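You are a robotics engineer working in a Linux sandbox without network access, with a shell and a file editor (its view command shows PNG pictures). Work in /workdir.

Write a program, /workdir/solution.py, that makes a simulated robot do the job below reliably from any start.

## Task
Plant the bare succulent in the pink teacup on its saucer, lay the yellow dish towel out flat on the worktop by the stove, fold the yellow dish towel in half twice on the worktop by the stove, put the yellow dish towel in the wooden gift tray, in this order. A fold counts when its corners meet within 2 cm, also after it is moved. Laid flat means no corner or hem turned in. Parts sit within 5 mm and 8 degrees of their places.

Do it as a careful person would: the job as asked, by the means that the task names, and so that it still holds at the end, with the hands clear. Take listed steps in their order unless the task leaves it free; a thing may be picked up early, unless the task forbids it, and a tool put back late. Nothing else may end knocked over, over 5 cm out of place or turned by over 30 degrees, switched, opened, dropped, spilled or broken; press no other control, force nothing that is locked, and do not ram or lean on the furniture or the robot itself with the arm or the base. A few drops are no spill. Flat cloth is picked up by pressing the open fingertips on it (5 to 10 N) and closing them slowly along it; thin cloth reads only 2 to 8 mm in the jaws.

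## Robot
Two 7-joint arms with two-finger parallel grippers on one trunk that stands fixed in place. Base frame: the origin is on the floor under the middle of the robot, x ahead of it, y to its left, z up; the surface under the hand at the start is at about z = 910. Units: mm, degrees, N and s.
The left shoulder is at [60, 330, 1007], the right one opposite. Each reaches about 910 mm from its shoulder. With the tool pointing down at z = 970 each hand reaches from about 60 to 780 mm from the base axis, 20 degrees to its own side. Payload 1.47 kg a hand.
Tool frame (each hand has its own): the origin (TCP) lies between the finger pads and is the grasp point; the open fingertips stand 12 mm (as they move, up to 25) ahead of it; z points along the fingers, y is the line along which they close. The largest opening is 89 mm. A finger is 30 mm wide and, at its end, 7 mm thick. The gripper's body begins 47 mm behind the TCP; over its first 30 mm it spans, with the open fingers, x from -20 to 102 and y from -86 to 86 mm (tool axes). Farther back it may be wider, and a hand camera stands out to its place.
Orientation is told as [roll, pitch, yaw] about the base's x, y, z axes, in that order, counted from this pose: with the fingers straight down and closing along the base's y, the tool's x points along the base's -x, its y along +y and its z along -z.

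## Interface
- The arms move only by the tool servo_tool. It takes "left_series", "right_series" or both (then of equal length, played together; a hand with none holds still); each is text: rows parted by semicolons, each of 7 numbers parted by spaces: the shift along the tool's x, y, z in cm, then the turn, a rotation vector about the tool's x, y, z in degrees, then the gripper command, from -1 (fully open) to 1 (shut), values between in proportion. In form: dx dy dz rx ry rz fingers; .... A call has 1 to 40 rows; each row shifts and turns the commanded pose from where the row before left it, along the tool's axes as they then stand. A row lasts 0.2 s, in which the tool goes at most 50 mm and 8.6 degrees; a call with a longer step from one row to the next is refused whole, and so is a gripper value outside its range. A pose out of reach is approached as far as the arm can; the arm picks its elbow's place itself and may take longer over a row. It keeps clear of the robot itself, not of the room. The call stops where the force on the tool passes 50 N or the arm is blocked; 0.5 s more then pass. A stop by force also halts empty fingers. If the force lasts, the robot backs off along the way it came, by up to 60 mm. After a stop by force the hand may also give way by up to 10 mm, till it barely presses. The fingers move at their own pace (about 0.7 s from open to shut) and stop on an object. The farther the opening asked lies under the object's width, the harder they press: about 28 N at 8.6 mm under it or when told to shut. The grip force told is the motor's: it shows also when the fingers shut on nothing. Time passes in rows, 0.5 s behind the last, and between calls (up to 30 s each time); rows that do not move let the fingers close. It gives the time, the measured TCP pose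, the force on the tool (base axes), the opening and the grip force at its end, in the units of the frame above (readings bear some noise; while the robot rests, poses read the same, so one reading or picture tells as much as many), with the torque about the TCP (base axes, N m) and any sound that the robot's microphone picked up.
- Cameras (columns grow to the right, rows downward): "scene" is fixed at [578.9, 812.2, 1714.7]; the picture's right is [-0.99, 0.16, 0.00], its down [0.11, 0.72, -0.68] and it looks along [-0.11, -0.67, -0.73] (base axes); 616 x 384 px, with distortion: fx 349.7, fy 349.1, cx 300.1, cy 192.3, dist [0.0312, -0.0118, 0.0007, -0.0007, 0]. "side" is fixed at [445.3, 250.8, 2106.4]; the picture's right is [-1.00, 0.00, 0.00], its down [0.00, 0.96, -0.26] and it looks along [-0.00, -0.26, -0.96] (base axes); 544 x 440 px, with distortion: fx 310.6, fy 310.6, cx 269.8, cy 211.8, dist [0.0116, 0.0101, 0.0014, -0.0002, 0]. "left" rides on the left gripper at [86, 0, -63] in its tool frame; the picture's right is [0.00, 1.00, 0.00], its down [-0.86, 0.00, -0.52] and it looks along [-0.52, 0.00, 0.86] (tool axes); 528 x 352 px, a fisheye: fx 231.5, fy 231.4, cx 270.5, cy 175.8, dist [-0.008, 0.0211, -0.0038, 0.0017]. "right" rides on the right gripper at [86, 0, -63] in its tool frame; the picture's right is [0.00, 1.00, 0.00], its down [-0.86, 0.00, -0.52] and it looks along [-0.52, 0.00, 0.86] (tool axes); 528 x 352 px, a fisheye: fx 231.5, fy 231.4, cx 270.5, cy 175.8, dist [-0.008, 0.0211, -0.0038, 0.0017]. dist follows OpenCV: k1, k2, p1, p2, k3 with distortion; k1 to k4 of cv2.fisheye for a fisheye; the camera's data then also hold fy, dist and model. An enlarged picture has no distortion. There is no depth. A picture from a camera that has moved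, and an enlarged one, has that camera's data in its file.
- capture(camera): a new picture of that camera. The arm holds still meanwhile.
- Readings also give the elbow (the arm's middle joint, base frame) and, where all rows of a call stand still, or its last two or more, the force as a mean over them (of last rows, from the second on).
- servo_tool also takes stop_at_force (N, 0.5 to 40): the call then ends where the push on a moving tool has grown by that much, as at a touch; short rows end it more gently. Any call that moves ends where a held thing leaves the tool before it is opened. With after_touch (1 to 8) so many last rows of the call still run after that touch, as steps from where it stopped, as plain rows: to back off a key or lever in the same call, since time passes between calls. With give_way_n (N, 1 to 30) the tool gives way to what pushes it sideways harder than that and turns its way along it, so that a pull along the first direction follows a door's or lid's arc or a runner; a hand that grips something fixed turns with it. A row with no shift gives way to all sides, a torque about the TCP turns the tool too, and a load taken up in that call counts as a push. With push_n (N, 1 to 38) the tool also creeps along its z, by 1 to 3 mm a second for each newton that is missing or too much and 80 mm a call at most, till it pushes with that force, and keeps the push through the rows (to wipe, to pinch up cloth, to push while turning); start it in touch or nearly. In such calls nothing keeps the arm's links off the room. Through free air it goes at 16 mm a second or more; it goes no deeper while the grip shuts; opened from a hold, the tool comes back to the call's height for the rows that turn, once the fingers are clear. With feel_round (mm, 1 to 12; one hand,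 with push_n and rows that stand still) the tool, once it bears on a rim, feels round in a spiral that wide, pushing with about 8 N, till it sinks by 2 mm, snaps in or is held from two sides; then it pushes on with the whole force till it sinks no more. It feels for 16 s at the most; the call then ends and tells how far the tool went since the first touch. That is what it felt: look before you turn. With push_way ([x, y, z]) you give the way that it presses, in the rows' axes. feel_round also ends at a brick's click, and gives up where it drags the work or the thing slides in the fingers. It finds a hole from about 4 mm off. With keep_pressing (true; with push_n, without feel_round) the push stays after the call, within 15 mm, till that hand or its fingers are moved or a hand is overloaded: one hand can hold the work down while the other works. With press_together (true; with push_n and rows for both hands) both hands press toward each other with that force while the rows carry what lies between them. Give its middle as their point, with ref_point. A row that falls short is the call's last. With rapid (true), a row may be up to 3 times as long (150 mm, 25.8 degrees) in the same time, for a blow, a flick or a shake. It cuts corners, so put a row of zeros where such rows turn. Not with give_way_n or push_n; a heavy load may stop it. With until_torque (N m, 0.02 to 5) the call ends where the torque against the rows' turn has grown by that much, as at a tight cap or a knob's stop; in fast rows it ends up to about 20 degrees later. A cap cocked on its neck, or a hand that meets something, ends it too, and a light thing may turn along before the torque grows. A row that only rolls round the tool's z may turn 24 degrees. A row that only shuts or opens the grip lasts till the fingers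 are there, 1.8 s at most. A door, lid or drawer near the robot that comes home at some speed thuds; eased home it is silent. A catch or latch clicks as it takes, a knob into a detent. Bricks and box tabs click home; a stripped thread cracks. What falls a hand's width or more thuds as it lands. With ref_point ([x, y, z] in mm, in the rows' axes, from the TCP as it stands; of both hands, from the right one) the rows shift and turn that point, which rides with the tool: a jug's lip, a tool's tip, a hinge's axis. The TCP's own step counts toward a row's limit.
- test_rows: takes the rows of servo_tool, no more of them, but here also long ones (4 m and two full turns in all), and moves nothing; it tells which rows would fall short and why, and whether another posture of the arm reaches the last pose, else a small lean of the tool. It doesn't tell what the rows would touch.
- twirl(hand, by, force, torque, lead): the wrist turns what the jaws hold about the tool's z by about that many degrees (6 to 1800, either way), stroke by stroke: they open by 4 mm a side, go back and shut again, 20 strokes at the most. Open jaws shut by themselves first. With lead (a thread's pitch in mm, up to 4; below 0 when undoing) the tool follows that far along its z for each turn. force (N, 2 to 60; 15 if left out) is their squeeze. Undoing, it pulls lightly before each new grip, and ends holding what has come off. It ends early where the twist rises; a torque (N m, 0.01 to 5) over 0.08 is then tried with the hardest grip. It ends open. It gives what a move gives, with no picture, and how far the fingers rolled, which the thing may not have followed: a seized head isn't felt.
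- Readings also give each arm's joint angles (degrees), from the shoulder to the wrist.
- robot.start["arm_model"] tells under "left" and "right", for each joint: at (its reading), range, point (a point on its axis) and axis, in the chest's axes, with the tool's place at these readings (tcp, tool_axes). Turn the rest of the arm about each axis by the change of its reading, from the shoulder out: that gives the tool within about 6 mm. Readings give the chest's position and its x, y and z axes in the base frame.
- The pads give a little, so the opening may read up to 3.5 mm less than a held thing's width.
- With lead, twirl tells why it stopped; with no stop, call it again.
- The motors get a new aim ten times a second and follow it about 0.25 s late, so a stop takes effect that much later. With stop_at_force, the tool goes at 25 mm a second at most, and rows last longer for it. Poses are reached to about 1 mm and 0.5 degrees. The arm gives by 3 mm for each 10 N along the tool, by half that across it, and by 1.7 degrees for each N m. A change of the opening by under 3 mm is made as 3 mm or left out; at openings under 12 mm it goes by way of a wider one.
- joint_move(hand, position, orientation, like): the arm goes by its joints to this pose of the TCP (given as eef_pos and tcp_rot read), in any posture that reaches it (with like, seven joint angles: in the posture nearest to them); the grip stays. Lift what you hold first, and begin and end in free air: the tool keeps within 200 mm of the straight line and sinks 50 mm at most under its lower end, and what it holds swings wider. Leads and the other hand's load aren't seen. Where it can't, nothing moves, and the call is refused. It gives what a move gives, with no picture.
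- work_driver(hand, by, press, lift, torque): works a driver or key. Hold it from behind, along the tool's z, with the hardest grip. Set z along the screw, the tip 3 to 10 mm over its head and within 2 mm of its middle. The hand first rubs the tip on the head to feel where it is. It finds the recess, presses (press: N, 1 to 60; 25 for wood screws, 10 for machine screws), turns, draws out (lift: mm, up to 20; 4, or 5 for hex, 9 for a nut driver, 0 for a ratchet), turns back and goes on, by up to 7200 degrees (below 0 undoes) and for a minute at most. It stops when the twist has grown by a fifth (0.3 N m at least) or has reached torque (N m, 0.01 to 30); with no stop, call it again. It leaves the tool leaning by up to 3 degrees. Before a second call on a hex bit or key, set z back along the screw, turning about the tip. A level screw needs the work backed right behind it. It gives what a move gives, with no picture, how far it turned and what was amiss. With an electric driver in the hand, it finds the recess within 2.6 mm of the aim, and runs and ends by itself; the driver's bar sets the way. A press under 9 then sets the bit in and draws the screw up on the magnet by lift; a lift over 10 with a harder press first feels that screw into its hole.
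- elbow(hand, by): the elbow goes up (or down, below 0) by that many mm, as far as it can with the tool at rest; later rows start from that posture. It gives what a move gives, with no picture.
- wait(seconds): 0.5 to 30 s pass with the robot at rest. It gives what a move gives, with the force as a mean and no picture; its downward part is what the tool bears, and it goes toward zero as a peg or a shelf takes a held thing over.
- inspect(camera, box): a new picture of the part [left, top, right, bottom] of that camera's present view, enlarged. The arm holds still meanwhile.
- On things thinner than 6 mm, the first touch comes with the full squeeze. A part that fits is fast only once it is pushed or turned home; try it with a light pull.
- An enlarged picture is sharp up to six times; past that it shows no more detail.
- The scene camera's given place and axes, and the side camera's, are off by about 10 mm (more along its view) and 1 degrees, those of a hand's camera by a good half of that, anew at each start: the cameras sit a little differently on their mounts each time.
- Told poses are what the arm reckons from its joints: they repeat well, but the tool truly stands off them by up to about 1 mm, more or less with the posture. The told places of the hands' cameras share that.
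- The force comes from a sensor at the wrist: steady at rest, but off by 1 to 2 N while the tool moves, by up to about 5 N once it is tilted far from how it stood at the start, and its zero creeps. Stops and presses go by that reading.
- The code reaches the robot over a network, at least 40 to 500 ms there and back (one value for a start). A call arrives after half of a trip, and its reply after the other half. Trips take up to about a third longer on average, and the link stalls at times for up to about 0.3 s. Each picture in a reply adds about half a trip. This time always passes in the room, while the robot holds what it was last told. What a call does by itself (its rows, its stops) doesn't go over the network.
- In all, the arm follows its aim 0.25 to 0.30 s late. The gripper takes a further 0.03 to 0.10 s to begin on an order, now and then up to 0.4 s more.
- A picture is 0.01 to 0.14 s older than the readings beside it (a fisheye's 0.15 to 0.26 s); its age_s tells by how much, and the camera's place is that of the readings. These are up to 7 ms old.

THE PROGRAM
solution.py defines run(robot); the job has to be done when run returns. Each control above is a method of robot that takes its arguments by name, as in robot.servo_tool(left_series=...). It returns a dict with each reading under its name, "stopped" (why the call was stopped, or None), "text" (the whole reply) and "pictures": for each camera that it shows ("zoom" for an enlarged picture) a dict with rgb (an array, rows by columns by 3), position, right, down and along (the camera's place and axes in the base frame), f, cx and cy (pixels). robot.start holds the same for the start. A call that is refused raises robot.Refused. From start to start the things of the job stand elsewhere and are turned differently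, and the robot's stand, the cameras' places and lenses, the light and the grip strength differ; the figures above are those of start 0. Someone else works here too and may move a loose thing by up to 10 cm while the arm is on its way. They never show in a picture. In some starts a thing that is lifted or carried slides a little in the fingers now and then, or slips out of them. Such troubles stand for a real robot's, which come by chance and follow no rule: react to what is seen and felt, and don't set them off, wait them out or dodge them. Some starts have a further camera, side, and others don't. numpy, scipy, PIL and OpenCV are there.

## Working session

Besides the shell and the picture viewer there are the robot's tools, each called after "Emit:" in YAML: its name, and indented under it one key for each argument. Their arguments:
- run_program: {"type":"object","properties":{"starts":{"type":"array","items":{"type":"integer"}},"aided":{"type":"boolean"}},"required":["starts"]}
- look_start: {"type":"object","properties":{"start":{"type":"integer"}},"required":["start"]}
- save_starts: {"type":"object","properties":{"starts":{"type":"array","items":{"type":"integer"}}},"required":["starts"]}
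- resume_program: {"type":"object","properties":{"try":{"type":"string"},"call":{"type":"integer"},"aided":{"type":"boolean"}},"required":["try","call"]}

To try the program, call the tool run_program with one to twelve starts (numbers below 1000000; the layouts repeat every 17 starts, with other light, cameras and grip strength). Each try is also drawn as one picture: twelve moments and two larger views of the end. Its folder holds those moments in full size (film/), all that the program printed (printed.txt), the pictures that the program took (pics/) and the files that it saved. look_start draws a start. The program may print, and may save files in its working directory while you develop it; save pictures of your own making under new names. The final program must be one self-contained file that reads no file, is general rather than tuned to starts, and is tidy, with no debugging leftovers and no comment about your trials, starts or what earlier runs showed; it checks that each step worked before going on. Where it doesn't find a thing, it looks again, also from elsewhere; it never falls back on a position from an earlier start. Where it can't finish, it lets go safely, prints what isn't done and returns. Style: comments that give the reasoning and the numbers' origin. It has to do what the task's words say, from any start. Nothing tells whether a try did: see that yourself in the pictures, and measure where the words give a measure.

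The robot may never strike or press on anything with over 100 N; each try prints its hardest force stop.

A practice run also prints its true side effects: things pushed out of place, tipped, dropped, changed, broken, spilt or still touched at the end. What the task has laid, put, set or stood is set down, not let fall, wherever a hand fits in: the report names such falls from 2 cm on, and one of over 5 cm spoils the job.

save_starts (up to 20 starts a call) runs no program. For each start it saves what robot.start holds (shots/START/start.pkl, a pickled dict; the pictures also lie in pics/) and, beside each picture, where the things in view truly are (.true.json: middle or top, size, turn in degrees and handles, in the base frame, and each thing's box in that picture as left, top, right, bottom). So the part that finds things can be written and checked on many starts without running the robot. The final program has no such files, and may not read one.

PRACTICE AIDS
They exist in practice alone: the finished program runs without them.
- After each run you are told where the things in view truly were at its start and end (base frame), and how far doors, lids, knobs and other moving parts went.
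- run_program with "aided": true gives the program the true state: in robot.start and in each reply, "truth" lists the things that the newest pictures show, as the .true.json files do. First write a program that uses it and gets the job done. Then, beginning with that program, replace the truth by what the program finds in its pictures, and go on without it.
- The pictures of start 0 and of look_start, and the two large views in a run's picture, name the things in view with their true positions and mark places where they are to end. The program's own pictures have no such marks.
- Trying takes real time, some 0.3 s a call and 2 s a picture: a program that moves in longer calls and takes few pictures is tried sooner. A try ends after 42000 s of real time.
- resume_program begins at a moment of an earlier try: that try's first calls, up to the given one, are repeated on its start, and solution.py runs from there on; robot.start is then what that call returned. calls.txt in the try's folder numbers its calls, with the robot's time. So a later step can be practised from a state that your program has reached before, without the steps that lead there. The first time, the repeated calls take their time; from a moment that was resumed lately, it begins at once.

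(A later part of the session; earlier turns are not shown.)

```bash
cd /workdir && ls && ls src runs | head -80 && cat src/a_motion.py
```

```text
mont.py
pics
room.py
runs
shots
solution.py
src
start0
summ.py
v
runs:
002_start0
003_start0
004_start0
005_start0
006_start0
007_start0
008_start0
009_start8
010_start8
011_start0
012_start0
013_start0
014_start0
015_start0
016_start1
016_start14
016_start9

src:
a_motion.py
e1.py
e10.py
e2.py
e3.py
e4.py
e5.py
e6.py
e7.py
e8.py
e9.py
x_debug.py
x_exp.py
xlib.py
import cv2
import numpy as np
from scipy import ndimage
from scipy.optimize import least_squares
from scipy.spatial.transform import Rotation

HANDS = ("left", "right")
OTHER = {"left": "right", "right": "left"}
SHOULDER = {"left": np.array([60.0, 330.0]), "right": np.array([60.0, -330.0])}
FINGERS_DOWN = np.diag([-1.0, 1.0, -1.0])  # the tool's axes at roll = pitch = yaw = 0
OPEN = 89.0                                # the largest opening, mm
UP = np.array([0.0, 0.0, 1.0])


class Failed(Exception):
    """A step that could not be done; the text says what is missing."""


def unit(v):
    v = np.asarray(v, float)
    return v / max(np.linalg.norm(v), 1e-9)


def heading(v):
    return float(np.degrees(np.arctan2(v[1], v[0])))


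def way(degrees):
    return np.array([np.cos(np.radians(degrees)), np.sin(np.radians(degrees))])


def wrap(degrees):
    return (degrees + 180.0) % 360.0 - 180.0


def at(xy, z):
    return np.array([xy[0], xy[1], z], float)


def dist(a, b):
    return float(np.linalg.norm(np.asarray(a, float) - np.asarray(b, float)))


class Pose:
    """A tool pose with its opening.

    yaw is where the hand's camera faces with the fingers down (the jaws close across that
    way), and is not wrapped, so that it also says which way round the wrist goes. lean is a
    level vector: the fingers swing out toward it by its length in degrees.
    """

    def __init__(self, p, yaw, lean=(0.0, 0.0), width=OPEN):
        self.p, self.yaw = np.array(p, float), float(yaw)
        self.lean, self.width = np.array(lean, float), float(width)

    def but(self, **changes):
        return Pose(**{**vars(self), **changes})

    def shifted(self, by):
        return self.but(p=self.p + by)

    def toward(self, other, share):
        return Pose(**{k: v + (getattr(other, k) - v) * share for k, v in vars(self).items()})

    @property
    def axes(self):
        swing = Rotation.from_rotvec([self.lean[1], -self.lean[0], 0.0], degrees=True)
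        return (swing * Rotation.from_euler("z", self.yaw, degrees=True)).as_matrix() @ FINGERS_DOWN


def wrist_yaw(hand, xy, yaw):
    """The turn of this yaw that the wrist has: its stops lie where the camera faces away
    from the shoulder, so it covers the one full turn from that heading on."""
    out = heading(np.asarray(xy[:2]) - SHOULDER[hand])
    return out + (yaw - out) % 360.0


def wrist_room(hand, xy, yaw):
    """Degrees between this yaw and the wrist's stops."""
    return abs(wrap(yaw - heading(np.asarray(xy[:2]) - SHOULDER[hand])))


def stretch(hand, pose):
    """How far the wrist's bend would lie from the shoulder. By the arm's model the bend is
    247 mm behind the TCP and 76 mm beside the tool's axis, and the straight arm spans 649 mm."""
    z = pose.axes[:, 2]
    back = pose.p - 247 * z - at(SHOULDER[hand], 1007)
    return float(np.hypot(back @ z, np.linalg.norm(np.cross(back, z)) - 76))


def in_reach(hand, pose, toward=None):
    """The pose with the least lean that brings it well within reach. The lean is along the
    tool's x unless a heading is given, so that both fingertips stay level."""
    for degrees in range(0, 81, 2):
        for side in (way(pose.yaw), -way(pose.yaw)) if toward is None else (way(toward),):
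            leaned = pose.but(lean=pose.lean + degrees * side)
            if stretch(hand, leaned) < 628:
                return leaned
    return pose


class Arms:
    """Turns poses in the base frame into rows, and keeps the newest readings."""

    def __init__(self, robot):
        self.robot, self.now = robot, robot.start
        self.aim = {}
        for hand in HANDS:
            held = self.now[hand + "_grip_force"] > 5
            self.aim[hand] = self.measured(hand, 0.0 if held else self.opening(hand))

    def call(self, name, **arguments):
        reply = getattr(self.robot, name)(**arguments)
        if "left_eef_pos" in reply:
            self.now = reply
        return reply

    def axes(self, hand):
        turn = Rotation.from_euler("xyz", self.now[hand + "_tcp_rot"], degrees=True)
        return turn.as_matrix() @ FINGERS_DOWN

    def place(self, hand):
        return np.array(self.now[hand + "_eef_pos"], float)

    def opening(self, hand):
        return float(self.now[hand + "_gripper_width"])

    def force(self, hand):
        return np.array(self.now[hand + "_wrist_force"], float)

    def measured(self, hand, width):
        axes, p = self.axes(hand), self.place(hand)
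        lean = unit(axes[:2, 2]) * np.degrees(np.arccos(np.clip(-axes[2, 2], -1, 1)))
        turn = Pose(p, 0, lean).axes.T @ axes
        yaw = -heading(turn[:2, 0])
        # The last joint reads zero with the camera facing the shoulder; it settles the turn.
        last = self.now[hand + "_joint angles"][6] * (1 if hand == "left" else -1)
        rough = heading(p[:2] - SHOULDER[hand]) + 180 + last
        return Pose(p, rough + wrap(yaw - rough), lean, width)

    def plan(self, goals, speed, turn_rate, least_rows):
        """Poses row by row through the goals, the hands in step."""
        track = {hand: [self.aim[hand]] for hand in goals}
        for leg in zip(*goals.values()):
            rows = least_rows
            for hand, goal in zip(goals, leg):
                start = track[hand][-1]
                turn = abs(goal.yaw - start.yaw) + dist(goal.lean, start.lean)
                rows = max(rows, dist(goal.p, start.p) / (0.2 * speed), turn / (0.2 * turn_rate))
            rows = int(np.ceil(rows - 1e-6))
            for hand, goal in zip(goals, leg):
                start = track[hand][-1]
                track[hand] += [start.toward(goal, (i + 1) / rows) for i in range(rows)]
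        return track

    @staticmethod
    def series(poses):
        rows = []
        for a, b in zip(poses, poses[1:]):
            shift = a.axes.T @ (b.p - a.p) / 10
            turn = Rotation.from_matrix(a.axes.T @ b.axes).as_rotvec(degrees=True)
            grip = np.clip(1 - 2 * b.width / OPEN, -1, 1)
            rows.append(" ".join(f"{v:.4f}" for v in (*shift, *turn, grip)))
        return "; ".join(rows)

    def move(self, goals, speed=230.0, turn_rate=42.0, least_rows=1, **options):
        """Moves the hands through their goals ({hand: pose or list of poses}); True if all
        arrived. The default paces are just under a row's limits of 50 mm and 8.6 degrees."""
        goals = {h: g if isinstance(g, list) else [g] for h, g in goals.items()}
        track = self.plan(goals, speed, turn_rate, least_rows)
        rows = len(next(iter(track.values()))) - 1
        for first in range(0, rows, 40):
            part = {hand: poses[first:first + 41] for hand, poses in track.items()}
            reply = self.call("servo_tool", **options,
                              **{h + "_series": self.series(p) for h, p in part.items()})
            arrived = not reply["stopped"]
            for hand, poses in part.items():
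                real = self.measured(hand, poses[-1].width)
                arrived &= dist(real.p, poses[-1].p) < 8 or "push_n" in options
                self.aim[hand] = real
            if not arrived:
                return False
        return True
```

```bash
cd /workdir && cat src/x_debug.py src/x_exp.py && cat src/e10.py
```

```text
import time, pickle
np.set_printoptions(precision=1, suppress=True, linewidth=200)
TRUTH = {}
_call = Arms.call
NCALL=[0]; VERB=[True]
def _dbg_call(self, name, **a):
    t = time.time()
    r = _call(self, name, **a)
    NCALL[0]+=1
    for th in r.get('truth', []) or []: TRUTH[th['name']] = th
    if name == "servo_tool" and VERB[0]:
        hs = [h for h in HANDS if h + '_series' in a]
        s = ''
        for h in hs:
            m = self.measured(h, 0)
            s += f" {h[0]}:{m.p} y{m.yaw:.0f} l{m.lean.round()} F{self.force(h)} w{self.opening(h)} g{r[h+'_grip_force']:.0f} j7 {r[h+'_joint angles'][6]:.0f} el{r[h+'_elbow'][2]:.0f}"
        extra = [l for l in r['text'].split('\n') if not (l.split(':')[0] in r)]
        print(f"#{NCALL[0]} t{r['clock']} rt{time.time()-t:.0f}", s, (r['stopped'] or '')[:90], ' | '.join(extra)[:200] if not r['stopped'] else '')
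    return r
Arms.call = _dbg_call
def truth_init(robot):
    for th in robot.start.get('truth', []) or []: TRUTH[th['name']] = th
def towel_truth(tag=''):
    t = TRUTH.get('yellow dish towel')
    if t is None: return None
    C = np.array(t['own_corners'])
    print('  TOWEL', tag, C.astype(int).tolist(), 'open', t['lies_open'], 'top', t['top_z'], 'sides', [int(dist(C[i], C[(i+1) % 4])) for i in range(4)], 'diag', int(dist(C[0],C[2])), int(dist(C[1],C[3])))
    return C
_move = Arms.move
def _dbg_move(self, goals, *args, **kw):
    ok = _move(self, goals, *args, **kw)
    if not ok and not self.now['stopped']:
        g = {h: [v[-1] if isinstance(v, list) else v] for h, v in goals.items()}
        tr = self.plan(g, 230, 42, 1)
        try:
            r = self.robot.test_rows(**{h + '_series': self.series(p[:41]) for h, p in tr.items()})
            NCALL[0] += 1
            print('  SHORT of', {h: (v[0].p, v[0].yaw) for h, v in g.items()}, r['text'][:400], 'elbows', self.now['left_elbow'], self.now['right_elbow'])
        except Exception as e: print('  SHORT', e)
        if STRICT[0]: raise SystemError('short')
    if not ok and STRICT[0] and 'left the tool' in (self.now['stopped'] or ''): raise SystemError('slip')
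    return ok
STRICT = [False]
Arms.move = _dbg_move
def setup(robot):
    global a; STRICT[0]=True
    truth_init(robot)
    a = Arms(robot)
    return a
def cap(c): return a.call('capture', camera=c)['pictures'][c]
def zoom(h, box=(90,0,450,300)): return a.call('inspect', camera=h, box=list(box))['pictures']['zoom']
def pinch(h, xy, yaw, w=40, lean=(0,0), push=6, rows=6):
    P = Pose(at(xy,960), yaw, lean, w)
    a.move({h: [P.but(p=at(xy,1050)),P]})
    a.move({h: P.but(p=at(xy,915))}, stop_at_force=3, speed=50)
    a.move({h: a.aim[h].but(width=0)}, least_rows=rows, push_n=push)
def edge_pair(mid, ang, half, z, lean=0, yl=270, yr=90, w=0):
    u = way(ang); v = way(ang+90)
    return {'left': Pose(at(np.array(mid)+v*half, z), yl+ang, lean*u, w), 'right': Pose(at(np.array(mid)-v*half, z), yr+ang, lean*u, w)}
def chain(*pairs): return {h: [p[h] for p in pairs] for h in HANDS}
def topview(h='left', c=(450,30)):
    a.move({h: Pose([c[0]-60, c[1]+(90 if h=='left' else -90), 1290], 270 if h=='left' else 90, [15,0])})
    return zoom(h)
def run(robot):
    setup(robot); STRICT[0]=False; VERB[0]=False
    shots=[]
    def shot(h):
        p=cap(h); shots.append((h,p,a.axes(h),a.place(h)))
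    def P(h,p,yaw,lean=(0,0)): return Pose(p,wrist_yaw(h,p,yaw),lean)
    for L,R in (
        (P('left',[400,330,1270],270),P('right',[400,-330,1270],90)),
        (P('left',[480,230,1240],180,[10,0]),P('right',[480,-280,1240],180,[10,0])),
        (P('left',[380,330,1130],90),P('right',[430,-250,1250],270)),
        (P('left',[400,330,1270],270),P('right',[400,-120,1130],135)),
        (P('left',[420,130,1120],225),P('right',[400,-400,1270],90)),
        ):
        print(a.move({'left':[L,L],'right':[R,R]})); shot('left'); shot('right')
    pickle.dump((shots,TRUTH),open('survey_%d.pkl'%int(robot.start['left_eef_pos'][0]*10),'wb'))
    if abs(robot.start['left_eef_pos'][0]-366.0)>0.05: return
    h='left'
    a.move({h:Pose([330,130,960],270)})
    for w in (89,75,60,50,40,30,20,12,0):
        a.move({h:Pose([330,130,942],270,width=w)},least_rows=2)
        a.move({h:Pose([330,130,915],270,width=w)},stop_at_force=3,speed=40)
        z=a.place(h)[2]; f=a.force(h)[2]
        a.move({h:a.aim[h].shifted([0,0,-2.5])})
        print('w',a.opening(h),'z',z,f,' deeper',a.place(h)[2],a.force(h)[2])
        a.move({h:a.aim[h].shifted([0,0,10])})
    a.move({'left':Pose([400,200,1050],270,width=0),'right':Pose([400,-200,1050],90,width=0)})
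    def test(tag,**g):
        tr=a.plan({h:v if isinstance(v,list) else [v] for h,v in g.items()},230,42,1)
        r=robot.test_rows(**{h+'_series':a.series(p[:41]) for h,p in tr.items()}); print(tag,len(tr['left'])-1,r['text'][:230].replace('\n',' '))
    for x in (230,450,650):
        test('close %d'%x,left=Pose([x,40,940],270,width=0),right=Pose([x,-40,940],90,width=0))
    for y in (-150,0,150):
        for ln in (0,25):
            test('side Lfar y%d lean%d'%(y,ln),left=[Pose([450,y+200,1000],270,width=0),Pose([450,y,940],270,[0,-ln],0)],right=[Pose([230,y-200,1000],90,width=0),Pose([230,y,940],90,[0,ln],0)])
```

View /workdir/start0/pics/000_scene.png

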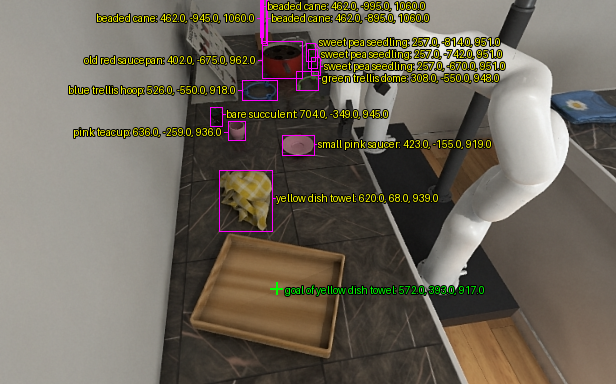

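```bash
cd /workdir && cat summ.py room.py mont.py; cat shots/0/pics/000_scene.true.json 2>/dev/null | head -150; ls shots/0 shots/0/pics
```

```text
import pickle,json,sys,glob,os
for s in map(int,sys.argv[1:]):
    d=pickle.load(open(f'shots/{s}/start.pkl','rb'))
    print('---',s,list(d['pictures']),d['left_eef_pos'],d['left_tcp_rot'],d['right_eef_pos'],d['right_tcp_rot'],d['chest position'], d['pictures']['scene']['position'], d['pictures'].get('side',{}).get('position'))
    seen={}
    for f in glob.glob(f'shots/{s}/pics/*.true.json'):
        for t in json.load(open(f))['things']:
            k=t['name']+str(t.get('centre',t.get('top')))
            t.pop('box',None)
            seen[k]=t
    oth=[]
    for k,t in sorted(seen.items()):
        if any(w in k for w in ['pink','succ','towel','work','tray']):
            print('  ',{a:b for a,b in t.items() if a not in('foot_top_z',)})
        else: oth.append((t['name'],t.get('centre',t.get('top'))))
    print('   others',[(n[:12],[int(x) for x in c[:2]]) for n,c in oth])
import json,glob,numpy as np
def load(s):
    T={}
    for f in glob.glob(f'shots/{s}/pics/*.true.json'):
        for t in json.load(open(f))['things']: T[t['name']]=t
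    return T
def rect(c,yaw,a,b,n=30):
    u=np.array([np.cos(np.radians(yaw)),np.sin(np.radians(yaw))]);v=np.array([-u[1],u[0]])
    t=np.linspace(-1,1,n)[:,None]
    return np.vstack([c+u*a*t+v*b,c+u*a*t-v*b,c+v*b*t+u*a,c+v*b*t-u*a])
if __name__=='__main__':
  for s in range(17):
    T=load(s); tr=T['tray']; P=rect(np.array(tr['top'][:2]),tr['yaw'],125,160)
    sc=np.array(T['small pink saucer']['centre'][:2])
    out=[]
    for angs in ([0],range(-30,31,5),range(60,121,5)):
        best=(-999,)
        for ang in angs:
            u=np.array([np.cos(np.radians(ang)),np.sin(np.radians(ang))]);v=np.array([-u[1],u[0]])
            for x in range(360,620,10):
                ext=abs(u[0])*240+abs(v[0])*160
                if x-ext<210 or x+ext>790: continue
                for y in range(-200,300,5):
                    c=np.array([x,y])
                    def sd(Q):
                        d=np.abs(np.c_[(Q-c)@u,(Q-c)@v])-[240,160]
                        return (np.linalg.norm(np.maximum(d,0),axis=1)+np.minimum(d.max(1),0)).min()
                    m=min(sd(P),sd(sc[None])-57)
                    if m>best[0]+.1: best=(round(m),x,y,ang)
        out.append(best)
    print(s,out,'saucer',sc,'tray',tr['top'][:2],tr['yaw'])
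import sys
from PIL import Image,ImageDraw
out=sys.argv[1]; cols=int(sys.argv[2]); w=int(sys.argv[3]); fs=sys.argv[4:]
ims=[Image.open(f).convert('RGB') for f in fs]
ims=[im.resize((w,int(im.height*w/im.width)),Image.LANCZOS) for im in ims]
h=max(i.height for i in ims); rows=(len(ims)+cols-1)//cols
M=Image.new('RGB',(w*cols,h*rows))
for i,(im,f) in enumerate(zip(ims,fs)):
    ImageDraw.Draw(im).text((3,3),'/'.join(f.split('/')[-3:]).replace('pics/','').replace('.png',''),fill=(255,0,0))
    M.paste(im,((i%cols)*w,(i//cols)*h))
M.save(out)
{"time_s": 0.0, "things": [{"name": "small pink saucer", "centre": [423.0, -155.0, 919.0], "size": [113.0, 113.0, 18.0], "yaw": -49.0, "tilt": 0, "foot_top_z": [910.0, 928.0], "box": [282, 135, 314, 155]}, {"name": "pink teacup", "centre": [636.0, -259.0, 936.0], "size": [72.0, 54.0, 52.0], "yaw": -49.0, "tilt": 0, "foot_top_z": [910.0, 962.0], "box": [228, 121, 245, 140]}, {"name": "bare succulent", "centre": [704.0, -349.0, 945.0], "size": [48.0, 48.0, 70.0], "yaw": -71.0, "tilt": 0, "foot_top_z": [910.0, 980.0], "box": [210, 107, 222, 126]}, {"name": "yellow dish towel", "centre": [620.0, 68.0, 939.0], "corners": [[695.0, 86.0, 929.0], [582.0, 206.0, 922.0], [539.0, 27.0, 937.0], [676.0, -35.0, 911.0]], "top_z": 998.0, "own_corners": [[582.0, 206.0, 922.0], [647.0, 153.0, 911.0], [676.0, -35.0, 911.0], [571.0, 126.0, 948.0]], "lies_open": 0.17, "box": [219, 170, 272, 231]}, {"name": "worktop by the stove", "top": [510.0, 0.0, 910.0], "size": [1322.0, 624.0], "yaw": -90.0}, {"name": "tray", "top": [572.0, 393.0, 917.0], "size": [236.0, 306.0], "yaw": -112.0}, {"name": "green trellis dome", "centre": [308.0, -550.0, 948.0], "size": [129.0, 114.0, 76.0], "yaw": -90.0, "tilt": 0, "foot_top_z": [910.0, 986.0], "box": [296, 71, 318, 90]},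 {"name": "sweet pea seedling", "centre": [257.0, -670.0, 951.0], "size": [39.0, 39.0, 82.0], "yaw": -90.0, "tilt": 0, "foot_top_z": [910.0, 992.0], "box": [311, 57, 320, 75]}, {"name": "old red saucepan", "centre": [402.0, -675.0, 962.0], "size": [314.0, 183.0, 105.0], "yaw": -90.0, "tilt": 0, "foot_top_z": [910.0, 1015.0], "box": [262, 41, 302, 78]}, {"name": "sweet pea seedling", "centre": [257.0, -742.0, 951.0], "size": [39.0, 39.0, 82.0], "yaw": -90.0, "tilt": 0, "foot_top_z": [910.0, 992.0], "box": [308, 49, 317, 68]}, {"name": "beaded cane", "centre": [462.0, -895.0, 1060.0], "size": [22.0, 22.0, 290.0], "yaw": -90.0, "tilt": 0, "foot_top_z": [915.0, 1205.0], "box": [262, -4, 267, 45]}, {"name": "sweet pea seedling", "centre": [257.0, -814.0, 951.0], "size": [39.0, 39.0, 82.0], "yaw": -90.0, "tilt": 0, "foot_top_z": [910.0, 992.0], "box": [306, 43, 315, 61]}, {"name": "blue trellis hoop", "centre": [526.0, -550.0, 918.0], "size": [137.0, 144.0, 16.0], "yaw": -90.0, "tilt": 0, "foot_top_z": [910.0, 926.0], "box": [242, 80, 277, 100]}, {"name": "beaded cane", "centre": [462.0, -945.0, 1060.0], "size": [22.0, 22.0, 290.0], "yaw": -90.0, "tilt": 0, "foot_top_z": [915.0, 1205.0], "box": [261, -4, 266, 43]}, {"name": "yellow ball finial", "centre": [252.0, -882.0, 929.0], "size": [30.0, 30.0, 39.0], "yaw": -90.0, "tilt": 0, "foot_top_z": [910.0, 949.0]}, {"name": "beaded cane", "centre": [462.0, -995.0, 1060.0], "size": [22.0, 22.0, 290.0], "yaw": -90.0, "tilt": 0, "foot_top_z": [915.0, 1205.0], "box": [260, -4, 263, 37]}]}shots/0:
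pics
start.pkl

shots/0/pics:
000_left.json
000_left.png
000_left.true.json
000_right.json
000_right.png
000_right.true.json
000_scene.json
000_scene.png
000_scene.true.json
000_side.json
000_side.png
000_side.true.json
```

```bash
cd /workdir && cat src/e7.py src/e8.py src/e9.py; ls runs/013_start0 runs/013_start0/film; cat runs/013_start0/printed.txt | cut -c1-220 | tail -50
```

```text
def run(robot):
    setup(robot)
    h='right'
    T=lambda n: np.array(TRUTH[n]['centre'])
    def st():
        cap('side'); print('   ',[(n[-6:],TRUTH[n]['centre'],TRUTH[n]['yaw'],TRUTH[n]['tilt']) for n in ('small pink saucer','pink teacup','bare succulent')])
    a.move({'left': a.aim['left'].but(p=[300,300,1250])})
    s=T('bare succulent')
    print(vars(a.aim[h]))
    c=T('small pink saucer')
    a.move({h: [Pose(at(c,1060),270,width=0), Pose(at(c,955),270,width=0)]})
    a.move({h: Pose(at(c,925),270,width=0)}, stop_at_force=3, speed=30)
    a.move({h: a.aim[h].shifted([20,-110,0])}, push_n=4, speed=80); st()
    a.move({h: a.aim[h].shifted([0,0,120])})
    c=T('pink teacup'); yaw=wrist_yaw(h,c,TRUTH['pink teacup']['yaw'])
    yaw=wrist_yaw(h,c,TRUTH['pink teacup']['yaw']+35); P=in_reach(h,Pose(at(c,1050),yaw,width=80))
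    a.move({h:[P,P.but(p=at(c,948))]}); zoom(h)
    a.move({h:a.aim[h].but(width=45)},least_rows=5)
    a.move({h:a.aim[h].shifted([0,0,70])}); st()
    c=T('small pink saucer')
    a.move({h:[a.aim[h].but(p=at(c,1020)),a.aim[h].but(p=at(c,965))]})
    a.move({h:a.aim[h].but(p=at(c,945))},stop_at_force=3, speed=20)
    a.move({h:a.aim[h].but(width=80)},least_rows=3)
    a.move({h:a.aim[h].shifted([0,0,100])}); st()
    P=Pose(at(s,1050),270,width=70)
    a.move({h:[P,P.but(p=at(s,978))]}); zoom(h)
    for w in (55,52,49,46,43,40):
        a.move({h:a.aim[h].but(width=w)},least_rows=2)
        if a.now[h+'_grip_force']>5: break
    zoom(h)
    a.move({h:a.aim[h].shifted([0,0,90])}); st()
    c=T('pink teacup'); c=T('small pink saucer')
    a.move({h:[a.aim[h].but(p=at(c,1068)),a.aim[h].but(p=at(c,1020))]}); zoom(h)
    a.move({h:a.aim[h].but(p=at(c,975))},stop_at_force=2, speed=20); st()
    a.move({h:a.aim[h].but(width=70)},least_rows=3)
    a.move({h:a.aim[h].shifted([0,0,100])}); st()
    a.move({h: Pose(c+[0,110,110],270,[0,-40])}); zoom(h,(180,80,360,280))
    # tray
    h='left'; t=np.array(TRUTH['tray']['top'])
    a.move({h:[Pose(at(t,1100),0,width=0),Pose(at(t,960),0,width=0)]})
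    a.move({h: Pose(at(t,925),0,width=0)}, stop_at_force=3, speed=30)
    a.move({h: a.aim[h].shifted([0,70,0])}, push_n=10, speed=60)
    a.move({h: a.aim[h].shifted([0,0,120])}); cap('side')
def run(robot):
    setup(robot)
    R = a.aim['right']
    a.move({'right': [R.but(width=60), Pose([300,-150,1100],120,[0,0],60)]}, least_rows=3)
    cap('side'); C = towel_truth()
    pinch('right', C[1][:2]+28*way(185), 185, w=50); zoom('right',(190,120,350,280))
    a.move(chain(edge_pair([350,220],35,125,1100,0,235,135), edge_pair([400,40],0,135,1440,50,240,120)))
    a.move(edge_pair([400,40],0,175,1440,50,235,125), stop_at_force=2)
    half = dist(a.place('left'),a.place('right'))/2-1
    cap('scene'); cap('side'); towel_truth()
    a.move(chain(edge_pair([175,70],-8,half,1410,35,235,125), edge_pair([160,70],-8,half,1310,10,235,125)))
    cap('scene'); towel_truth()
    a.move(chain(edge_pair([330,70],-10,half,1180,0,235,125), edge_pair([560,45],-12,half,1020,5,235,125), edge_pair([690,22],-12,half,942,12,235,125)), speed=180)
    cap('side'); towel_truth()
    a.move({h:a.aim[h].but(width=50) for h in HANDS}, least_rows=3)
    a.move({h:[a.aim[h].shifted([0,0,80]), Pose([350,200 if h=='left' else -350,1250], 270 if h=='left' else 90)] for h in HANDS})
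    topview('left',(470,70)); cap('side'); towel_truth()
def run(robot):
    setup(robot); STRICT[0]=False; VERB[0]=False
    h='right'
    for d,w,e in ((28,50,15),(28,60,15),(25,70,15),(15,50,15),(10,40,15),(25,40,15),(40,60,25)):
        cap('side'); C = np.array(TRUTH['yellow dish towel']['own_corners'])
        yaw = heading(C[0]-C[1])
        xy = C[1][:2]+e*way(yaw)+d*way(yaw+90)
        P = Pose(at(xy,944), yaw, (0,0), w)
        a.move({h: [P.but(p=at(xy,975)),P]})
        a.move({h: P.but(p=at(xy,915))}, stop_at_force=3, speed=50); zoom(h,(190,140,350,300))
        t=a.now['clock']
        a.move({h: a.aim[h].but(width=0)}, least_rows=6, push_n=7); zoom(h,(190,140,350,300)); w1=a.opening(h); t=a.now['clock']-t
        a.move({h: a.aim[h].shifted([0,0,40])}); zoom(h,(190,140,350,300))
        print(d,w,e,'corner',C[1],'w',w1,a.opening(h),'g',a.now[h+'_grip_force'],'t %.1f'%t,'corner-tcp',a.axes(h).T@(np.array(TRUTH['yellow dish towel']['own_corners'][1])-a.place(h)))
        a.move({h: [a.aim[h].shifted([0,0,-32]), a.aim[h].shifted([0,0,-32]).but(width=40), a.aim[h].shifted([0,0,10]).but(width=40)]}, least_rows=2)
runs/013_start0:
calls.txt
film
film.png
pics
printed.txt
solution.py

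runs/013_start0/film:
00_34s.png
01_41s.png
02_48s.png
03_61s.png
04_67s.png
05_73s.png
06_91s.png
07_92s.png
08_96s.png
09_101s.png
10_107s.png
11_109s.png
#1 t72.7 rt11  r:[ 300.1 -150.  1100.1] y120 l[ 0. -0.] F[ 0.2 -0.2 -0.3] w60.5 g0 j7 63 el1224  
  TOWEL  [[261, 360, 940], [475, 171, 914], [218, -185, 928], [422, 16, 911]] open 0.58 top 978.0 sides [286, 439, 286, 380] diag 546 163
#3 t75.5 rt13  r:[447.5 169.3 961. ] y185 l[-0.  0.] F[-0.2  0.1  0.2] w48.8 g0 j7 27 el1186  
#4 t77.7 rt10  r:[446.9 168.8 934.7] y185 l[0. 0.] F[-0.2  0.1  1.3] w49.1 g0 j7 27 el1185 stopped in row 4 (right hand): the force on the tool changed by as much as was asked; the  
#5 t84.7 rt34  r:[447.4 169.2 935.6] y185 l[0. 0.] F[0.4 0.6 5.5] w0.0 g7 j7 27 el1185  
#7 t89.1 rt25  l:[ 400.2  175.2 1441.2] y240 l[50.  0.] F[-0.2  0.1 -0.6] w2.3 g24 j7 97 el1294 r:[ 402.4  -93.5 1438.1] y120 l[50. -0.] F[ 0.3 -0.5 -0.4] w0.0 g8 j7 74 el1268  
#8 t91.4 rt12  l:[ 400.6  215.  1438.5] y235 l[50. -0.] F[ 0.3 -0.1 -0.5] w2.3 g24 j7 89 el1285 r:[ 400.2 -135.2 1439.1] y125 l[50.  0.] F[ 0.  -0.5 -0.2] w0.0 g7 j7 65 el1268  
  TOWEL  [[420, 226, 1433], [447, 212, 1147], [355, 137, 920], [473, 209, 1052]] open 0.09 top 1441.0 sides [287, 256, 191, 385] diag 524 98
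#11 t95.8 rt22  l:[ 184.4  241.6 1310.1] y227 l[10. -1.] F[ 0.1 -0.1 -0.5] w2.3 g23 j7 94 el1256 r:[ 136.2 -102.3 1309.6] y117 l[10. -1.] F[-0.1 -0.1  0. ] w0.0 g7 j7 124 el1288  
  TOWEL  [[197, 251, 1293], [163, 160, 1028], [88, 201, 808], [214, 157, 939]] open 0.09 top 1319.0 sides [282, 236, 187, 366] diag 499 102
#13 t101.4 rt31  l:[725.9 191.7 942.8] y223 l[12. -3.] F[-0.2  0.1  0.2] w2.3 g24 j7 40 el1206 r:[ 653.1 -148.9  944.7] y113 l[12. -3.] F[ 0.2 -0.6  0.1] w0.0 g8 j7 86 el1257  
  TOWEL  [[740, 200, 926], [501, 157, 911], [193, 146, 922], [434, 207, 911]] open 0.4 top 956.0 sides [243, 308, 248, 306] diag 549 83
#15 t104.3 rt11  l:[725.8 191.6 942.8] y223 l[12. -3.] F[0.  0.1 0.2] w50.4 g0 j7 40 el1206 r:[ 653.9 -149.1  943.3] y113 l[12. -3.] F[-0.1 -0.3 -0.1] w50.1 g0 j7 86 el1256  
#16 t107.5 rt4  l:[ 349.6  200.1 1249.2] y270 l[0. 0.] F[-0.1  0.2  0.2] w88.8 g0 j7 127 el1294 r:[ 348.9 -351.4 1249.3] y90 l[0. 0.] F[-0.3 -0.3 -0.3] w88.8 g0 j7 95 el1292  
#17 t108.8 rt2  l:[ 410.5  160.  1290.2] y270 l[15. -0.] F[-0.3  0.1  0.1] w88.8 g0 j7 126 el1301  
  TOWEL  [[747, 149, 911], [501, 157, 911], [193, 146, 921], [434, 207, 911]] open 0.41 top 936.0 sides [246, 308, 248, 318] diag 554 83
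```

View /workdir/runs/008_start0/film.png

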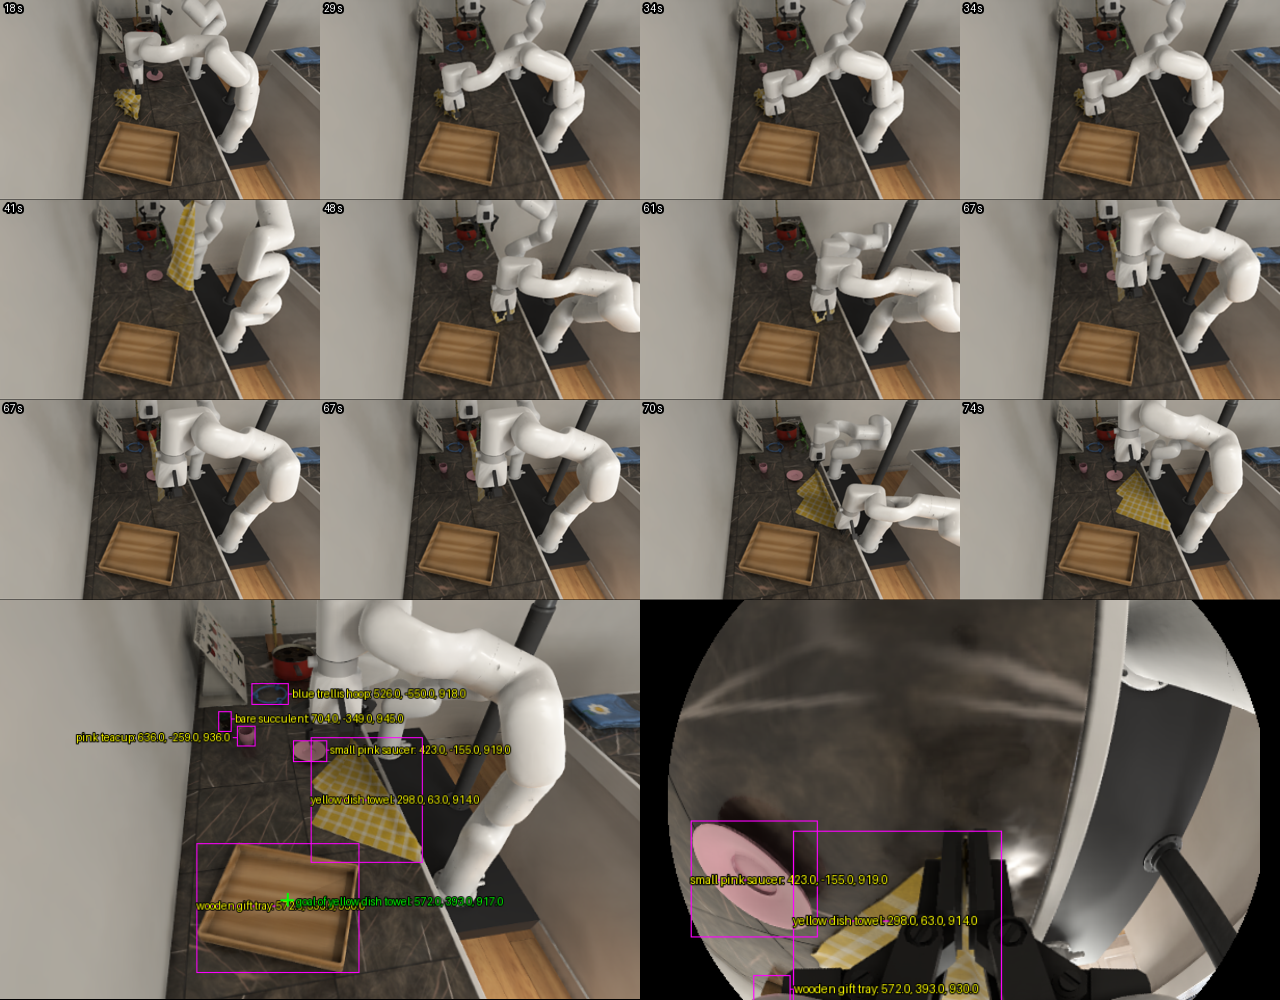

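```bash
cd /workdir && cat runs/008_start0/solution.py | sed -n '/^def run/,$p'; cut -c1-200 runs/008_start0/printed.txt | tail -40; ls runs/008_start0/pics; cat runs/013_start0/calls.txt | cut -c1-120 | head -60; python3 summ.py 4 12 14 | cut -c1-330
```

```text
def run(robot):
    setup(robot)
    a.move({'left': [Pose([320,-80,1470], 150, 50*way(-50), 0)], 'right': Pose([400,-400,1150], 90)})
    a.move({'left': [Pose([320,-70,1420], 160, 50*way(-50), 0), Pose([350,130,1230], 220, 20*way(-60), 0), Pose([380,320,1080], 270, [0,0], 0)], 'right':[Pose([350,-250,1200], 90)]*3})
    zoom('right'); C = towel_truth()
    pinch('right', C[2][:2]+[0,18], 90)
    a.move({'left': [Pose([400,320,1200],270,[0,0],0), Pose([450,300,1250], 270, [0,0], 0)], 'right': [a.aim['right'].shifted([0,0,150]), Pose([450,-160,1250], 90, [0,0], 0)]})
    a.move({'left': Pose([450,360,1250], 270, [0,0], 0), 'right': Pose([450,-220,1250], 90, [0,0], 0)}, stop_at_force=2)
    cap('scene'); cap('side'); towel_truth()
    L, R = a.aim['left'], a.aim['right']
    a.move({h: [P.shifted([30,0,-90]), P.shifted([-190,0,-290])] for h,P in (('left',L),('right',R))})
    cap('scene'); cap('side'); towel_truth()
    L = a.aim['left']
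    a.move({'left': [L.but(width=60), Pose([300,300,1100],270,[0,0],60), Pose([430,200,1250],270,[0,0],89)]}, least_rows=3)
    zoom('left'); towel_truth()
#1 t43.0 rt14  l:[ 320.3  -79.1 1469.2] y150 l[ 32. -38.] F[-0.1  0.5 -0.4] w2.3 g24 j7 32 el1304 r:[ 400.4 -400.2 1149.6] y90 l[-0.  0.] F[ 0.1 -0.3 -0.4] w88.8 g0 j7 56 el1274  
#2 t48.5 rt28  l:[ 380.2  319.7 1079.9] y270 l[0. 0.] F[ 0.  -0.2 -0.3] w2.3 g23 j7 115 el1258 r:[ 349.9 -249.8 1199.6] y90 l[ 0. -0.] F[-0.3 -0.4 -0.1] w88.8 g0 j7 68 el1238  
  TOWEL  [[381, 334, 1061], [377, 147, 916], [251, -83, 911], [310, 154, 911]] open 0.31 top 1103.0 sides [236, 262, 244, 244] diag 461 67
#4 t51.3 rt13  r:[252.1 -64.6 959.7] y90 l[-0. -0.] F[-0.1 -0.2  0.3] w40.0 g0 j7 95 el1129  
#5 t53.3 rt9  r:[251.3 -65.4 936. ] y90 l[ 0. -0.] F[-0.1 -0.2  1. ] w40.0 g0 j7 95 el1123 stopped in row 4 (right hand): the force on the tool changed by as much as was asked; the  
#6 t61.1 rt36  r:[251.5 -64.5 936.4] y90 l[0. 0.] F[-0.5  0.   6. ] w2.3 g26 j7 95 el1123  
#7 t63.8 rt16  l:[ 449.9  299.6 1249.9] y270 l[ 0. -0.] F[ 0.   0.4 -0.1] w2.3 g24 j7 101 el1302 r:[ 451.  -159.6 1248.1] y90 l[-0. -0.] F[-0.7 -0.2  0.4] w2.3 g25 j7 99 el1287  
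#8 t66.7 rt15  l:[ 449.8  345.6 1249.8] y270 l[ 0. -0.] F[-0.1 -1.  -0.3] w2.3 g24 j7 95 el1302 r:[ 450.4 -206.2 1249. ] y90 l[-0. -0.] F[-0.1  1.   0. ] w2.3 g25 j7 94 el1292 stopped in row 2 (right 
  TOWEL  [[450, 359, 1231], [459, 165, 1007], [450, -223, 1234], [435, 6, 1022]] open 0.11 top 1263.0 sides [296, 449, 312, 410] diag 582 161
#11 t70.0 rt15  l:[260.  346.7 958.7] y270 l[0. 0.] F[ 0.1 -0.7  0. ] w2.3 g24 j7 115 el1158 r:[ 260.5 -205.5  958.1] y90 l[-0. -0.] F[ 0.2  0.7 -0.1] w2.3 g25 j7 79 el1138  
  TOWEL  [[261, 360, 940], [470, 160, 914], [261, -223, 943], [424, 7, 911]] open 0.48 top 973.0 sides [290, 437, 283, 389] diag 583 159
#14 t74.1 rt17  l:[ 430.4  199.9 1251.5] y270 l[0. 0.] F[-0.2  0.4  0.4] w88.4 g0 j7 112 el1303  
  TOWEL  [[209, 334, 914], [468, 157, 914], [261, -223, 943], [426, 3, 911]] open 0.6 top 944.0 sides [313, 433, 281, 395] diag 560 159
028_zoom.json
028_zoom.png
036_scene.json
036_scene.png
037_side.json
037_side.png
039_scene.json
039_scene.png
040_side.json
040_side.png
042_zoom.json
042_zoom.png
1 4.6 s servo_tool
2 4.8 s inspect
3 6.9 s servo_tool
4 7.0 s inspect
5 10.1 s servo_tool
6 10.3 s inspect
7 12.7 s servo_tool
8 12.9 s inspect
9 15.0 s servo_tool
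10 17.7 s servo_tool
11 17.8 s inspect
12 20.9 s servo_tool
13 28.6 s servo_tool
14 31.3 s servo_tool
15 34.4 s servo_tool
16 40.5 s servo_tool
17 43.0 s servo_tool
18 48.5 s servo_tool
19 48.6 s inspect
20 51.3 s servo_tool
21 53.3 s servo_tool
22 61.1 s servo_tool
23 63.8 s servo_tool
24 66.7 s servo_tool
25 66.8 s capture
26 67.1 s capture
27 70.0 s servo_tool
28 72.7 s servo_tool
29 72.8 s capture
30 75.5 s servo_tool
31 77.7 s servo_tool
32 84.7 s servo_tool
33 84.9 s inspect
34 89.1 s servo_tool
35 91.4 s servo_tool
36 91.5 s capture
37 91.8 s capture
38 95.8 s servo_tool
39 95.9 s capture
40 101.4 s servo_tool
41 101.6 s capture
42 104.3 s servo_tool
43 107.5 s servo_tool
44 108.8 s servo_tool
45 108.9 s inspect
46 109.1 s capture
--- 4 ['scene', 'right', 'left', 'side'] [377.6, 103.6, 1211.9] [0.0, -0.1, 0.0] [334.1, -202.1, 1264.0] [0.1, -0.1, 0.2] [-0.1, 0.1, 1006.9] [ 309.3 -792.4 1641.8] [ 306.8  123.4 2106.6]
   {'name': 'bare succulent', 'centre': [684.0, -448.0, 945.0], 'size': [48.0, 48.0, 70.0], 'yaw': -152.0, 'tilt': 0}
   {'name': 'pink teacup', 'centre': [663.0, -267.0, 936.0], 'size': [72.0, 54.0, 52.0], 'yaw': -63.0, 'tilt': 0}
   {'name': 'small pink saucer', 'centre': [536.0, -353.0, 919.0], 'size': [113.0, 113.0, 18.0], 'yaw': -81.0, 'tilt': 0}
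   {'name': 'tray', 'top': [535.0, 471.0, 917.0], 'size': [236.0, 306.0], 'yaw': -83.0}
   {'name': 'worktop by the stove', 'top': [510.0, 0.0, 910.0], 'size': [1322.0, 624.0], 'yaw': -90.0}
   {'name': 'yellow dish towel', 'centre': [559.0, -6.0, 933.0], 'corners': [[617.0, 39.0, 927.0], [477.0, 102.0, 922.0], [469.0, -58.0, 911.0], [613.0, -117.0, 911.0]], 'top_z': 983.0, 'own_corners': [[477.0, 102.0, 922.0], [572.0, 69.0, 923.0], [613.0, -117.0, 911.0], [497.0, 37.0, 946.0]], 'lies_open': 0.19}
   others []
--- 12 ['scene', 'right', 'left', 'side'] [372.9, 119.2, 1199.5] [0.0, 0.0, -0.1] [325.9, -629.5, 1202.4] [0.0, 0.0, 0.0] [-0.2, 0.1, 1007.0] [ 492.8  847.5 1678.3] [ 386.   298.9 2090.5]
   {'name': 'bare succulent', 'centre': [705.0, -343.0, 945.0], 'size': [48.0, 48.0, 70.0], 'yaw': -154.0, 'tilt': 0}
   {'name': 'pink teacup', 'centre': [581.0, -180.0, 936.0], 'size': [72.0, 54.0, 52.0], 'yaw': 122.0, 'tilt': 0}
   {'name': 'small pink saucer', 'centre': [567.0, -317.0, 919.0], 'size': [113.0, 113.0, 18.0], 'yaw': -161.0, 'tilt': 0}
   {'name': 'tray', 'top': [577.0, 433.0, 917.0], 'size': [236.0, 306.0], 'yaw': -92.0}
   {'name': 'worktop by the stove', 'top': [510.0, 0.0, 910.0], 'size': [1322.0, 624.0], 'yaw': -90.0}
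   {'name': 'yellow dish towel', 'centre': [564.0, -43.0, 930.0], 'corners': [[639.0, 0.0, 945.0], [512.0, 102.0, 913.0], [444.0, -108.0, 912.0], [609.0, -161.0, 945.0]], 'top_z': 978.0, 'own_corners': [[512.0, 102.0, 913.0], [591.0, 41.0, 911.0], [551.0, -136.0, 911.0], [444.0, -108.0, 912.0]], 'lies_open': 0.25}
   others [('beaded cane', [462, -895]), ('beaded cane', [462, -945]), ('beaded cane', [462, -995]), ('blue trellis', [526, -550]), ('green trelli', [308, -550]), ('old red sauc', [402, -675]), ('sweet pea se', [257, -670]), ('sweet pea se', [257, -742]), ('sweet pea se', [257, -814]), ('yellow ball ', [252, -882])]
--- 14 ['scene', 'right', 'left', 'side'] [366.0, 136.5, 1254.9] [0.0, 0.0, -0.1] [252.6, -551.9, 1279.3] [0.1, 0.0, 0.0] [0.0, -0.1, 1007.0] [ 536.1 -796.2 1806.9] [ 691.7  281.8 2100. ]
   {'name': 'bare succulent', 'centre': [694.0, -392.0, 945.0], 'size': [48.0, 48.0, 70.0], 'yaw': -165.0, 'tilt': 0}
   {'name': 'pink teacup', 'centre': [710.0, -205.0, 936.0], 'size': [72.0, 54.0, 52.0], 'yaw': 29.0, 'tilt': 0}
   {'name': 'small pink saucer', 'centre': [530.0, -300.0, 919.0], 'size': [113.0, 113.0, 18.0], 'yaw': -102.0, 'tilt': 0}
   {'name': 'tray', 'top': [566.0, 410.0, 917.0], 'size': [236.0, 306.0], 'yaw': -92.0}
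   {'name': 'worktop by the stove', 'top': [510.0, 0.0, 910.0], 'size': [1322.0, 624.0], 'yaw': -90.0}
   {'name': 'yellow dish towel', 'centre': [658.0, 31.0, 936.0], 'corners': [[777.0, 14.0, 945.0], [548.0, 137.0, 911.0], [586.0, -20.0, 947.0], [727.0, -74.0, 911.0]], 'top_z': 986.0, 'own_corners': [[548.0, 137.0, 911.0], [660.0, 102.0, 911.0], [727.0, -74.0, 911.0], [605.0, 76.0, 954.0]], 'lies_open': 0.19}
   others [('green trelli', [308, -550]), ('old red sauc', [402, -675]), ('sweet pea se', [257, -670]), ('sweet pea se', [257, -742]), ('sweet pea se', [257, -814])]
```

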